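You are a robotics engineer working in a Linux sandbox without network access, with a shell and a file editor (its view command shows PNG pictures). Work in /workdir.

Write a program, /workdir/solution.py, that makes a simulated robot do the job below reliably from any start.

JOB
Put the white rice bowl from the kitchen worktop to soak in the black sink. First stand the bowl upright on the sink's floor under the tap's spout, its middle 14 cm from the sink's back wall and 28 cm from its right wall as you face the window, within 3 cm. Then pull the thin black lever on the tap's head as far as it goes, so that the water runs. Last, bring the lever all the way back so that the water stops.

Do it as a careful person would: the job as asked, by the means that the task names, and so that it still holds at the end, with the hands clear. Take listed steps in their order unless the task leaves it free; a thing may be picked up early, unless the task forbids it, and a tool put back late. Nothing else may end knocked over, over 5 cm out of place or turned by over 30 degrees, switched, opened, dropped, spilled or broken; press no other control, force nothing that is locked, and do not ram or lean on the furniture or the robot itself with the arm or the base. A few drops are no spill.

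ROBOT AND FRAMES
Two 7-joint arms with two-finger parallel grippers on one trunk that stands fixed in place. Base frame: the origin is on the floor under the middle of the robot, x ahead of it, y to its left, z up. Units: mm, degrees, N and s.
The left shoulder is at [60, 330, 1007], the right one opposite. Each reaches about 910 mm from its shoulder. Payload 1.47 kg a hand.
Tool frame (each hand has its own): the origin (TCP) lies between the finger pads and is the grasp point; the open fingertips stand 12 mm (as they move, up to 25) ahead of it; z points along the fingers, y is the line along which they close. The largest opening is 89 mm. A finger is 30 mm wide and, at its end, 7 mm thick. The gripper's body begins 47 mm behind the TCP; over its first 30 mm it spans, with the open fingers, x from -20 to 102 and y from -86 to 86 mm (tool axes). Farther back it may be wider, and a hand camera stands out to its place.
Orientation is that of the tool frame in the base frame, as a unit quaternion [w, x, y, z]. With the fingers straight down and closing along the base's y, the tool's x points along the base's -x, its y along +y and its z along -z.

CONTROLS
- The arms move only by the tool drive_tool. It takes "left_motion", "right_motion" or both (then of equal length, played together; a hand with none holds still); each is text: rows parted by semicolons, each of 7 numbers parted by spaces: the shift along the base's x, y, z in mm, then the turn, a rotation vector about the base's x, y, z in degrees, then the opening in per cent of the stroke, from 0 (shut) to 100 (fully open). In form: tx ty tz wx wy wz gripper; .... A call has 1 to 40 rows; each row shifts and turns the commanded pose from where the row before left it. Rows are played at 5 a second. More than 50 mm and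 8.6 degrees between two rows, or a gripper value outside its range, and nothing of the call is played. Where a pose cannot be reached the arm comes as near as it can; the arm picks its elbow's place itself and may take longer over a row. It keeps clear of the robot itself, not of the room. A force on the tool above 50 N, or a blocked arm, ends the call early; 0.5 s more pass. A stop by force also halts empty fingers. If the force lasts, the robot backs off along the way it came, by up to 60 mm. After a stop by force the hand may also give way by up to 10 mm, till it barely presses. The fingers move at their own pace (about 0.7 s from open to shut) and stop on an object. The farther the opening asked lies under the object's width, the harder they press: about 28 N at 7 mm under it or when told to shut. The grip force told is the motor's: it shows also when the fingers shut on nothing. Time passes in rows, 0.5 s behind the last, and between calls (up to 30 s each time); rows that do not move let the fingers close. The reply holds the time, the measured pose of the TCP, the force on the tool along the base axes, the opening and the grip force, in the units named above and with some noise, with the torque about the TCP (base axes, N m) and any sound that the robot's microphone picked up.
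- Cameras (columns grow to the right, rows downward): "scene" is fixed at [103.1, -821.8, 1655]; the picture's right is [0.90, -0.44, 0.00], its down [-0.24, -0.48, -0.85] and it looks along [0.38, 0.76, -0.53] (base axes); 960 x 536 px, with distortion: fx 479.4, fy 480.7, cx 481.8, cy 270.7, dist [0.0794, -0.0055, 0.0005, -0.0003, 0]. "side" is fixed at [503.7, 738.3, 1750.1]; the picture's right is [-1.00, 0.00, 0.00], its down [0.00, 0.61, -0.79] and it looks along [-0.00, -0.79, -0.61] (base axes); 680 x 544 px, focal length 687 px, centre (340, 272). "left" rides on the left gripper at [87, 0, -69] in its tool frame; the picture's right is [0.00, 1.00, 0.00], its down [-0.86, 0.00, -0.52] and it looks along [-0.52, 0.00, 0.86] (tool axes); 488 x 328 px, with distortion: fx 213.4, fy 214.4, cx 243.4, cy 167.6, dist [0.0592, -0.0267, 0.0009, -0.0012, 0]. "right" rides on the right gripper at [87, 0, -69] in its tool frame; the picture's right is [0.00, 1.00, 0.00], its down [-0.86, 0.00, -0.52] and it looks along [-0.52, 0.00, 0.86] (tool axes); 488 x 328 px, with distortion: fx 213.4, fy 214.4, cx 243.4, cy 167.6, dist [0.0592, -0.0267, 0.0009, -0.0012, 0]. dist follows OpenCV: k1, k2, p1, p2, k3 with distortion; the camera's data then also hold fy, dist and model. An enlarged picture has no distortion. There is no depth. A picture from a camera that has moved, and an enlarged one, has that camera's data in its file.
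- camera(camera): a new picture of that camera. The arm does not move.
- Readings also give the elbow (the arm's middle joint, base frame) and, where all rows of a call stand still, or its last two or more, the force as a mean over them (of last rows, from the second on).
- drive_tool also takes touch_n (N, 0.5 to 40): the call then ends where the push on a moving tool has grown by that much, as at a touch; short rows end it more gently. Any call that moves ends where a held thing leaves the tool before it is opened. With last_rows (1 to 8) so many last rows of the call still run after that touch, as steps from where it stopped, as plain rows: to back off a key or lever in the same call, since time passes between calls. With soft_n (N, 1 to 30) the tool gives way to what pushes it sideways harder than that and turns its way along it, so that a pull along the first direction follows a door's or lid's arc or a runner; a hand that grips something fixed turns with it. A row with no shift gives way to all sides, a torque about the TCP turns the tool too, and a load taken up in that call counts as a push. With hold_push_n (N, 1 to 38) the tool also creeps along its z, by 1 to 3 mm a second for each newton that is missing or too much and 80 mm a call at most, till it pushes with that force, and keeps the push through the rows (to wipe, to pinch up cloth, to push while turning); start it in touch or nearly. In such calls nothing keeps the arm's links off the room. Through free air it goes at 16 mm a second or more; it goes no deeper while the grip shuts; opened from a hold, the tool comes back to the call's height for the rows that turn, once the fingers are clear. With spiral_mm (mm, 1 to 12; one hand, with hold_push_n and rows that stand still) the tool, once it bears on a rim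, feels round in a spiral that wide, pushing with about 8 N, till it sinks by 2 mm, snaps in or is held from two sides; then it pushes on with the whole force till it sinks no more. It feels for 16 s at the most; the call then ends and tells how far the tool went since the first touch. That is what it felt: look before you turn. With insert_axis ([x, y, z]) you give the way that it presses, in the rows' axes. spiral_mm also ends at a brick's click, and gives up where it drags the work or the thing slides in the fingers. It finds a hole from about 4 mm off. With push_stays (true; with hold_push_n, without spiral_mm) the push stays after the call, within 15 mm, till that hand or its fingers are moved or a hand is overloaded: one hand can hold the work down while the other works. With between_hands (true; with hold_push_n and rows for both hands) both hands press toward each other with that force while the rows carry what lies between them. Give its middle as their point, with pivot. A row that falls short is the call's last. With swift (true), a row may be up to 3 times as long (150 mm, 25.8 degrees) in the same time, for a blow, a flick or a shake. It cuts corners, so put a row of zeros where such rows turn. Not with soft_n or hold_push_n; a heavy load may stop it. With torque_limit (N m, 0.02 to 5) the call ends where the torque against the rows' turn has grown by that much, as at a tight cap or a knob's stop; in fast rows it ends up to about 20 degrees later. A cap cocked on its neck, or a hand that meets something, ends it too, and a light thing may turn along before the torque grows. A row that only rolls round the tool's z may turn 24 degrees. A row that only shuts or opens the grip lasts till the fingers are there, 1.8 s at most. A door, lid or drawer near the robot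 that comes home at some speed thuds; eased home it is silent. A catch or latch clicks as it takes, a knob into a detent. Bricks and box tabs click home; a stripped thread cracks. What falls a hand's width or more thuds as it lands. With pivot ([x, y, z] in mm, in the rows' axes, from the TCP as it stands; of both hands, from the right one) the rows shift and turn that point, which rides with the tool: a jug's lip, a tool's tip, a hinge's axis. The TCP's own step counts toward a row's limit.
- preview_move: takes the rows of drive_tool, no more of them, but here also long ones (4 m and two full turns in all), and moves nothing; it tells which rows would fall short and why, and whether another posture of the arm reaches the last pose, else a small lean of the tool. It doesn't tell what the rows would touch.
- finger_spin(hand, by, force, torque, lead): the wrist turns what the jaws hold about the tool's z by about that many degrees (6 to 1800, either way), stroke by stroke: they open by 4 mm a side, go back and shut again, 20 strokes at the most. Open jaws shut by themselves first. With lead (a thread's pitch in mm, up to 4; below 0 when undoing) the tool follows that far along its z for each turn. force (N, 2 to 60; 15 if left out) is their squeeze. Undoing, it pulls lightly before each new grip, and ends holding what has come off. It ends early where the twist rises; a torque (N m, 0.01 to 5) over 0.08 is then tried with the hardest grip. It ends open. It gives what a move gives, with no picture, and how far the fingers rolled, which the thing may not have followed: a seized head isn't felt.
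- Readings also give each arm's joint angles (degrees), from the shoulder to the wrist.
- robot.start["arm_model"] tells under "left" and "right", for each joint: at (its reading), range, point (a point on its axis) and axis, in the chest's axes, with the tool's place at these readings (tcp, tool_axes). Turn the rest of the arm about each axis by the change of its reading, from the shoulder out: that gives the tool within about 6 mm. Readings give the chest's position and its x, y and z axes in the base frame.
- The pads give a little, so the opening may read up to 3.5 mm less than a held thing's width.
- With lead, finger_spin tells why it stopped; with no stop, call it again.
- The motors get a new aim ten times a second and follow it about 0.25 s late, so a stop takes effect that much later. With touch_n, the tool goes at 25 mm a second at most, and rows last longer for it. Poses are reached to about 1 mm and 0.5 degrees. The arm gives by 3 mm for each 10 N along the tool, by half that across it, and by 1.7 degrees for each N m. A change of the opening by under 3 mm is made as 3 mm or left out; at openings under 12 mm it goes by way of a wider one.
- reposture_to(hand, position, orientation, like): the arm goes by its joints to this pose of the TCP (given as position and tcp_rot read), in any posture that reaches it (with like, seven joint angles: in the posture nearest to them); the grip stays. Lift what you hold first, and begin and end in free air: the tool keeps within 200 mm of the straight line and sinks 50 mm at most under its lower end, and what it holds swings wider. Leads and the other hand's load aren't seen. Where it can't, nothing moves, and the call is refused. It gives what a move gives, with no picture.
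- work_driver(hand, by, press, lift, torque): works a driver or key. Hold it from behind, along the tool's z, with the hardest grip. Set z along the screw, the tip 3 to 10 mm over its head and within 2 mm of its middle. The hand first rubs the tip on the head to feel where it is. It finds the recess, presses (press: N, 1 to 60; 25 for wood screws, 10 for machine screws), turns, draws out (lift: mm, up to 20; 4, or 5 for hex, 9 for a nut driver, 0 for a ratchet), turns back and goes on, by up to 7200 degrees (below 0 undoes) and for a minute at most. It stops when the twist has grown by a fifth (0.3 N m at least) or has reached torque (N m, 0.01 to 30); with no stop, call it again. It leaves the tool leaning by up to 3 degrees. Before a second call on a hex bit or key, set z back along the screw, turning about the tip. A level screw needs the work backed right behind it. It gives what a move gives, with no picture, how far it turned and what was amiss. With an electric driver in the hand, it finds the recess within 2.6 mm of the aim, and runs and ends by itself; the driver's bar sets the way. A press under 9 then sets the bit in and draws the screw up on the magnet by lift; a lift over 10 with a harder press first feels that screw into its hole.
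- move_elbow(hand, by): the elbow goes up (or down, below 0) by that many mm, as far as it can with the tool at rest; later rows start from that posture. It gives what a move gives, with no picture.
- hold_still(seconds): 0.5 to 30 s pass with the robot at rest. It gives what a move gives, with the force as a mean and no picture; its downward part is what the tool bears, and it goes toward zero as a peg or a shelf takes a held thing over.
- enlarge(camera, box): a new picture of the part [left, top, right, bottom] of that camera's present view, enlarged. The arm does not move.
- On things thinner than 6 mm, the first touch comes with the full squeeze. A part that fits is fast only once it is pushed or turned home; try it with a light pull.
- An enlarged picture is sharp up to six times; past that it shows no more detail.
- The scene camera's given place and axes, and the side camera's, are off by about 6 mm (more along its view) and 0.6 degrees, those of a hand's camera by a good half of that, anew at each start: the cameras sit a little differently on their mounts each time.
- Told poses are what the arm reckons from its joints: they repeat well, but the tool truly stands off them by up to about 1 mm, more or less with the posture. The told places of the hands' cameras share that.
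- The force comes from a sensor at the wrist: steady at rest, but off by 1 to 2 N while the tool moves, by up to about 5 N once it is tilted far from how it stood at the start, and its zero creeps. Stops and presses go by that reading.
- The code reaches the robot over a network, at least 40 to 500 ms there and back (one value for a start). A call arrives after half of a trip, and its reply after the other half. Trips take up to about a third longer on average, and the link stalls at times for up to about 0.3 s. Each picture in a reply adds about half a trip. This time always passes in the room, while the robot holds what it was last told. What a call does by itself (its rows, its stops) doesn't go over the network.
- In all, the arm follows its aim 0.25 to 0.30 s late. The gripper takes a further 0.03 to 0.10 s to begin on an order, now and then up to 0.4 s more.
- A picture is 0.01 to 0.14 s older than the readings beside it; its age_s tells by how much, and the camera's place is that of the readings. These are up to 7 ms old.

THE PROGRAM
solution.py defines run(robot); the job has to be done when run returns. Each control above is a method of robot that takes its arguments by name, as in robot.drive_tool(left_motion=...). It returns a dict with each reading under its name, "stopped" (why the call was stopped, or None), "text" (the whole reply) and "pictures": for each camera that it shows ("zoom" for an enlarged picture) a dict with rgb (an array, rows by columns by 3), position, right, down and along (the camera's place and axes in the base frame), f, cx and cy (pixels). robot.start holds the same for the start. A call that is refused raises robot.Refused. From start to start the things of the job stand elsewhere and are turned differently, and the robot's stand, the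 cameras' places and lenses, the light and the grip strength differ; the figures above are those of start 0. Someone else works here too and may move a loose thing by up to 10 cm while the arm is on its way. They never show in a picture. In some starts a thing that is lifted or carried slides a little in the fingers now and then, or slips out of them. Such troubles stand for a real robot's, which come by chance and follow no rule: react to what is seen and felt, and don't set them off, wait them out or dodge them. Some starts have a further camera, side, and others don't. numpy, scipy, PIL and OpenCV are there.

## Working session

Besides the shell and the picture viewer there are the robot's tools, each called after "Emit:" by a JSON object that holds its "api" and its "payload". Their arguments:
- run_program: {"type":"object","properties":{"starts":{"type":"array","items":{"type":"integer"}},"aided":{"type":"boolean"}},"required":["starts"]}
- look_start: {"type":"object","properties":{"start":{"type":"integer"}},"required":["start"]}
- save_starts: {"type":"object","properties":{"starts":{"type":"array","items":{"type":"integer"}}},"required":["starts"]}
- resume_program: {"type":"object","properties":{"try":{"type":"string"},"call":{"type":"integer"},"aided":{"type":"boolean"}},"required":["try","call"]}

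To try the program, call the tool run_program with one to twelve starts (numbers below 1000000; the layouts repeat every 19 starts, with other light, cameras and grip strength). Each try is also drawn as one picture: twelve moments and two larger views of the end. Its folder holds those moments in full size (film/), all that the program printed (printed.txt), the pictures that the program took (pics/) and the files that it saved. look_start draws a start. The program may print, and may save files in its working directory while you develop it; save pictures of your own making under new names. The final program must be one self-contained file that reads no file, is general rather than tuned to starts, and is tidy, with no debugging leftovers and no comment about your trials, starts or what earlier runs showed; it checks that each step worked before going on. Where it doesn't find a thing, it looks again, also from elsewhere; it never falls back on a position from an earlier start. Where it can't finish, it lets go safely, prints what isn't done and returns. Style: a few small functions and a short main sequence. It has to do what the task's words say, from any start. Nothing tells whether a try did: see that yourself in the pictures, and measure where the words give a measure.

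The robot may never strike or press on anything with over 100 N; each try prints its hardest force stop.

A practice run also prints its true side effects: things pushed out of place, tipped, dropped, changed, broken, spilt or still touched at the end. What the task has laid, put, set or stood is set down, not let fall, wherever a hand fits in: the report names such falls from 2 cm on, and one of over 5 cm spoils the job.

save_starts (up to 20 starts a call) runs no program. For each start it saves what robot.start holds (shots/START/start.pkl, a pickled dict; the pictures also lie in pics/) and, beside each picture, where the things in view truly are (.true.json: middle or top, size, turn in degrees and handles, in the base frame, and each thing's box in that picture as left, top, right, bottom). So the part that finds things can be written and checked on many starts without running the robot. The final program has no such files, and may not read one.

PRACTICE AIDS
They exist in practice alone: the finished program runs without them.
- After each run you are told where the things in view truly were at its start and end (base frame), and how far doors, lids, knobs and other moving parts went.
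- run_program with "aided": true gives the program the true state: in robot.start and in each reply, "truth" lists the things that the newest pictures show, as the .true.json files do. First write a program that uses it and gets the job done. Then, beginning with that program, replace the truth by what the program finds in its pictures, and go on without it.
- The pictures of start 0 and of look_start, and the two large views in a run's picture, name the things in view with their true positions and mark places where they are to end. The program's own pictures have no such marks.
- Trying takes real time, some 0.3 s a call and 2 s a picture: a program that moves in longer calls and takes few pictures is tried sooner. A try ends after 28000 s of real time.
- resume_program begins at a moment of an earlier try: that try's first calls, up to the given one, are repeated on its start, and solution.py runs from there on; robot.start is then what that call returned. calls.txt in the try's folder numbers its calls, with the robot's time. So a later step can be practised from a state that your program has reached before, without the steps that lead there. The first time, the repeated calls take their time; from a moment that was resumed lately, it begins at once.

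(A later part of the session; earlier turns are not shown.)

```bash
cd /workdir && md5sum solution.py runs/02[45]_start*/solution.py | awk '{print $1}' | sort | uniq -c; echo "printed:"; cat runs/025_start*/printed.txt; python3 - <<'E'
import numpy as np
# start: (bowl end x,y), (sink x,y), turn
d={200:(598,609,516,608,-45),201:(700,155,645,215,-90),202:(698,155,645,215,-90),203:(703,-49,645,15,-90),204:(701,156,645,215,-90),205:(701,354,645,415,-90),206:(704,-43,645,15,-90),207:(703,-44,645,15,-90),208:(702,-47,645,15,-90),209:(654,2,595,65,-90),210:(703,-50,645,15,-90),211:(705,158,645,215,-90),
212:(702,156,645,215,-90),213:(852,207,795,265,-90),214:(698,156,645,215,-90),215:(700,157,645,215,-90),216:(702,-47,645,15,-90),217:(701,6,645,65,-90),218:(739,466,658,467,-45),5003:(702,157,645,215,-90),5010:(702,-47,645,15,-90),70001:(701,156,645,215,-90),70008:(700,156,645,215,-90),424242:(597,604,516,608,-45)}
e={}
for k,(bx,by,sx,sy,t) in d.items():
    a=np.radians(t+90); g=np.array([sx,sy])+np.array([[np.cos(a),-np.sin(a)],[np.sin(a),np.cos(a)]])@[60,-60]
    e[k]=round(float(np.hypot(bx-g[0],by-g[1])),1)
print(e,max(e.values()))
E
for s in 216 5010 424242; do echo == $s; awk '{printf "%s:%s:%s  ",$1,$2,$4}' runs/025_start$s/calls.txt; echo; done; awk '{printf "%s:%s:%s  ",$1,$2,$4}' runs/024_start206/calls.txt
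```

```text
     25 dea6559a1aa47dad9601fd29b23f698d
printed:
{200: 3.0, 201: 5.0, 202: 7.0, 203: 4.5, 204: 4.1, 205: 4.1, 206: 2.2, 207: 2.2, 208: 3.6, 209: 3.2, 210: 5.4, 211: 3.0, 212: 3.2, 213: 3.6, 214: 7.1, 215: 5.4, 216: 3.6, 217: 4.1, 218: 4.0, 5003: 3.6, 5010: 3.6, 70001: 4.1, 70008: 5.1, 424242: 5.6} 7.1
== 216
1:12.3:reposture_to  2:16.1:reposture_to  3:19.4:drive_tool  4:19.7:camera  5:21.8:reposture_to  6:23.9:reposture_to  7:27.1:drive_tool  8:27.4:camera  9:33.7:drive_tool  10:34.0:camera  11:36.3:drive_tool  12:36.7:camera  13:41.0:drive_tool  14:41.3:camera  15:44.5:drive_tool  16:46.0:drive_tool  17:51.8:drive_tool  18:55.7:drive_tool  19:57.8:drive_tool  20:59.6:drive_tool  21:61.2:drive_tool  22:61.5:camera  23:67.1:drive_tool  24:67.5:camera  25:71.9:drive_tool  26:74.3:drive_tool  27:77.8:drive_tool  28:80.1:drive_tool  29:84.1:drive_tool  30:85.4:drive_tool  31:86.7:drive_tool  32:87.9:drive_tool  33:89.2:drive_tool  34:90.4:drive_tool  35:91.7:drive_tool  36:93.0:drive_tool  37:94.8:drive_tool  38:99.0:drive_tool  39:100.3:drive_tool  40:102.3:drive_tool  41:103.7:drive_tool  42:104.9:drive_tool  43:106.2:drive_tool  44:108.0:drive_tool  45:110.1:drive_tool  46:112.3:drive_tool  47:114.9:drive_tool  48:118.5:drive_tool  49:118.9:camera  50:123.4:drive_tool  51:123.8:camera  
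== 5010
1:11.0:reposture_to  2:14.8:reposture_to  3:17.9:drive_tool  4:18.2:camera  5:19.9:reposture_to  6:22.0:reposture_to  7:24.9:drive_tool  8:25.2:camera  9:31.2:drive_tool  10:31.4:camera  11:33.4:drive_tool  12:33.6:camera  13:37.8:drive_tool  14:38.0:camera  15:41.1:drive_tool  16:42.5:drive_tool  17:47.8:drive_tool  18:52.3:drive_tool  19:54.5:drive_tool  20:56.1:drive_tool  21:57.5:drive_tool  22:57.8:camera  23:63.6:drive_tool  24:63.8:camera  25:67.7:drive_tool  26:69.2:drive_tool  27:72.0:drive_tool  28:74.2:drive_tool  29:78.2:drive_tool  30:79.4:drive_tool  31:80.6:drive_tool  32:81.8:drive_tool  33:83.0:drive_tool  34:84.2:drive_tool  35:85.4:drive_tool  36:86.6:drive_tool  37:88.4:drive_tool  38:92.8:drive_tool  39:94.0:drive_tool  40:95.2:drive_tool  41:96.4:drive_tool  42:97.5:drive_tool  43:98.7:drive_tool  44:100.5:drive_tool  45:102.5:drive_tool  46:104.1:drive_tool  47:105.9:drive_tool  48:108.7:drive_tool  49:109.0:camera  50:113.6:drive_tool  51:113.8:camera  
== 424242
1:10.7:reposture_to  2:14.3:reposture_to  3:18.0:drive_tool  4:18.3:camera  5:24.6:drive_tool  6:24.8:camera  7:26.9:drive_tool  8:27.2:camera  9:29.9:drive_tool  10:31.5:drive_tool  11:32.7:drive_tool  12:33.0:camera  13:36.0:drive_tool  14:36.3:camera  15:38.5:drive_tool  16:38.8:camera  17:43.1:drive_tool  18:43.4:camera  19:46.4:drive_tool  20:47.8:drive_tool  21:53.2:drive_tool  22:57.3:drive_tool  23:59.3:drive_tool  24:60.9:drive_tool  25:62.3:drive_tool  26:62.6:camera  27:68.7:drive_tool  28:69.0:camera  29:73.0:drive_tool  30:74.5:drive_tool  31:77.2:drive_tool  32:79.4:drive_tool  33:83.6:drive_tool  34:84.8:drive_tool  35:86.0:drive_tool  36:87.2:drive_tool  37:88.4:drive_tool  38:89.6:drive_tool  39:91.4:drive_tool  40:95.4:drive_tool  41:96.6:drive_tool  42:97.8:drive_tool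  43:99.0:drive_tool  44:100.2:drive_tool  45:101.4:drive_tool  46:102.7:drive_tool  47:103.9:drive_tool  48:105.7:drive_tool  49:107.7:drive_tool  50:109.2:drive_tool  51:111.0:drive_tool  52:113.8:drive_tool  53:114.1:camera  54:118.3:drive_tool  55:118.6:camera  
1:11.2:reposture_to  2:14.9:reposture_to  3:18.7:drive_tool  4:18.9:camera  5:24.6:drive_tool  6:24.7:camera  7:26.4:drive_tool  8:26.6:camera  9:29.0:drive_tool  10:30.5:drive_tool  11:31.9:drive_tool  12:32.1:camera  13:34.5:drive_tool  14:34.7:camera  15:36.6:drive_tool  16:36.8:camera  17:40.8:drive_tool  18:41.0:camera  19:43.7:drive_tool  20:45.0:drive_tool  21:50.4:drive_tool  22:53.8:drive_tool  23:55.9:drive_tool  24:57.5:drive_tool  25:59.0:drive_tool  26:59.2:camera  27:64.5:drive_tool  28:64.7:camera  29:68.9:drive_tool  30:70.4:drive_tool  31:73.1:drive_tool  32:75.0:drive_tool  33:78.9:drive_tool  34:80.0:drive_tool  35:81.1:drive_tool  36:82.2:drive_tool  37:83.4:drive_tool  38:84.5:drive_tool  39:85.6:drive_tool  40:86.7:drive_tool  41:88.4:drive_tool  42:92.5:drive_tool  43:93.6:drive_tool  44:94.9:drive_tool  45:96.0:drive_tool  46:97.2:drive_tool  47:98.3:drive_tool  48:99.4:drive_tool  49:101.1:drive_tool  50:103.4:drive_tool  51:104.9:drive_tool  52:106.6:drive_tool  53:109.5:drive_tool  54:109.8:camera  55:114.3:drive_tool  56:114.5:camera  
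```

View /workdir/runs/025_start424242/film.png

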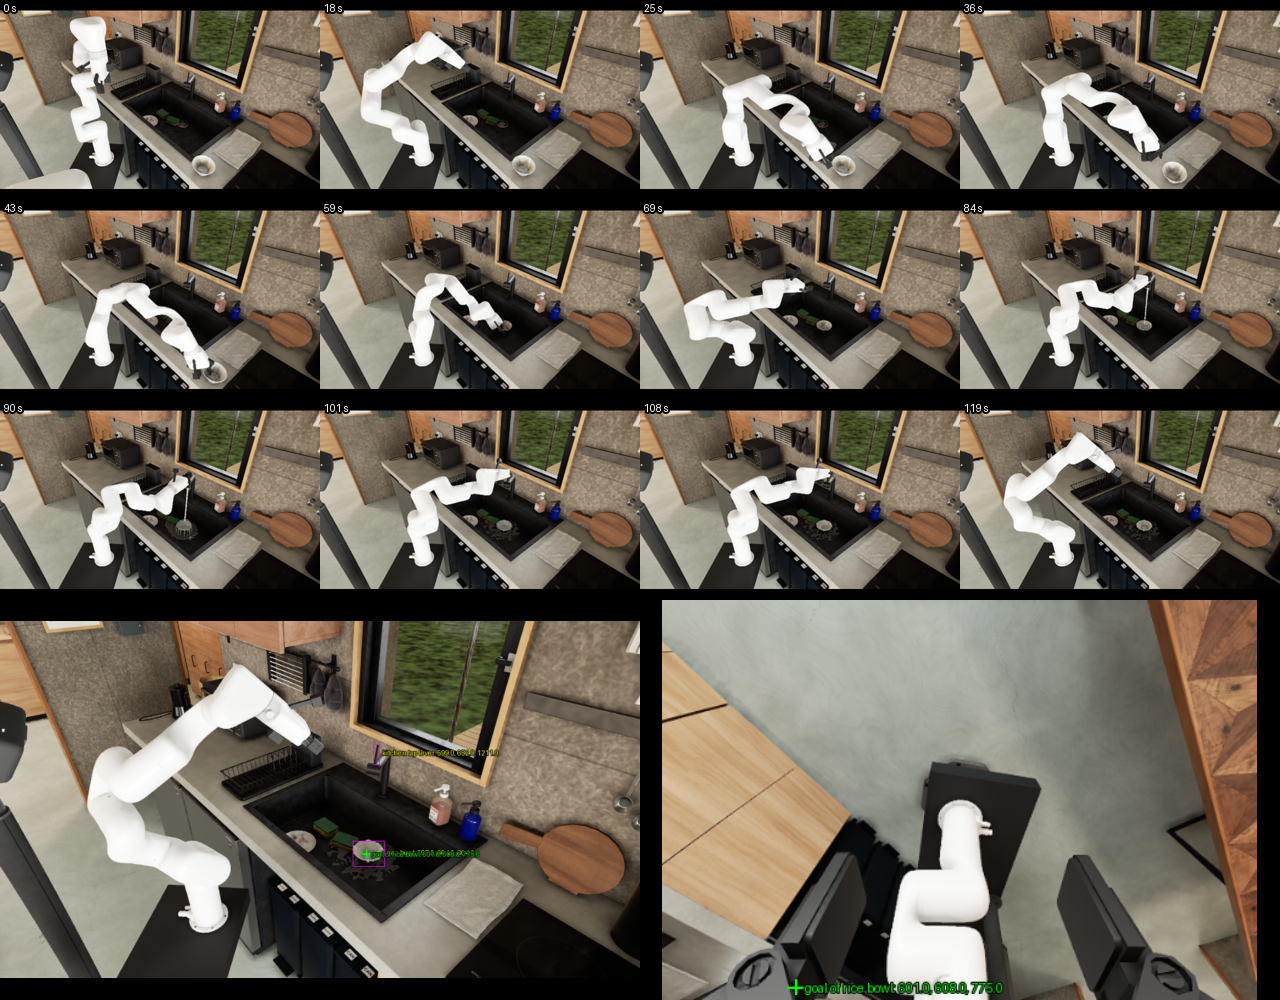

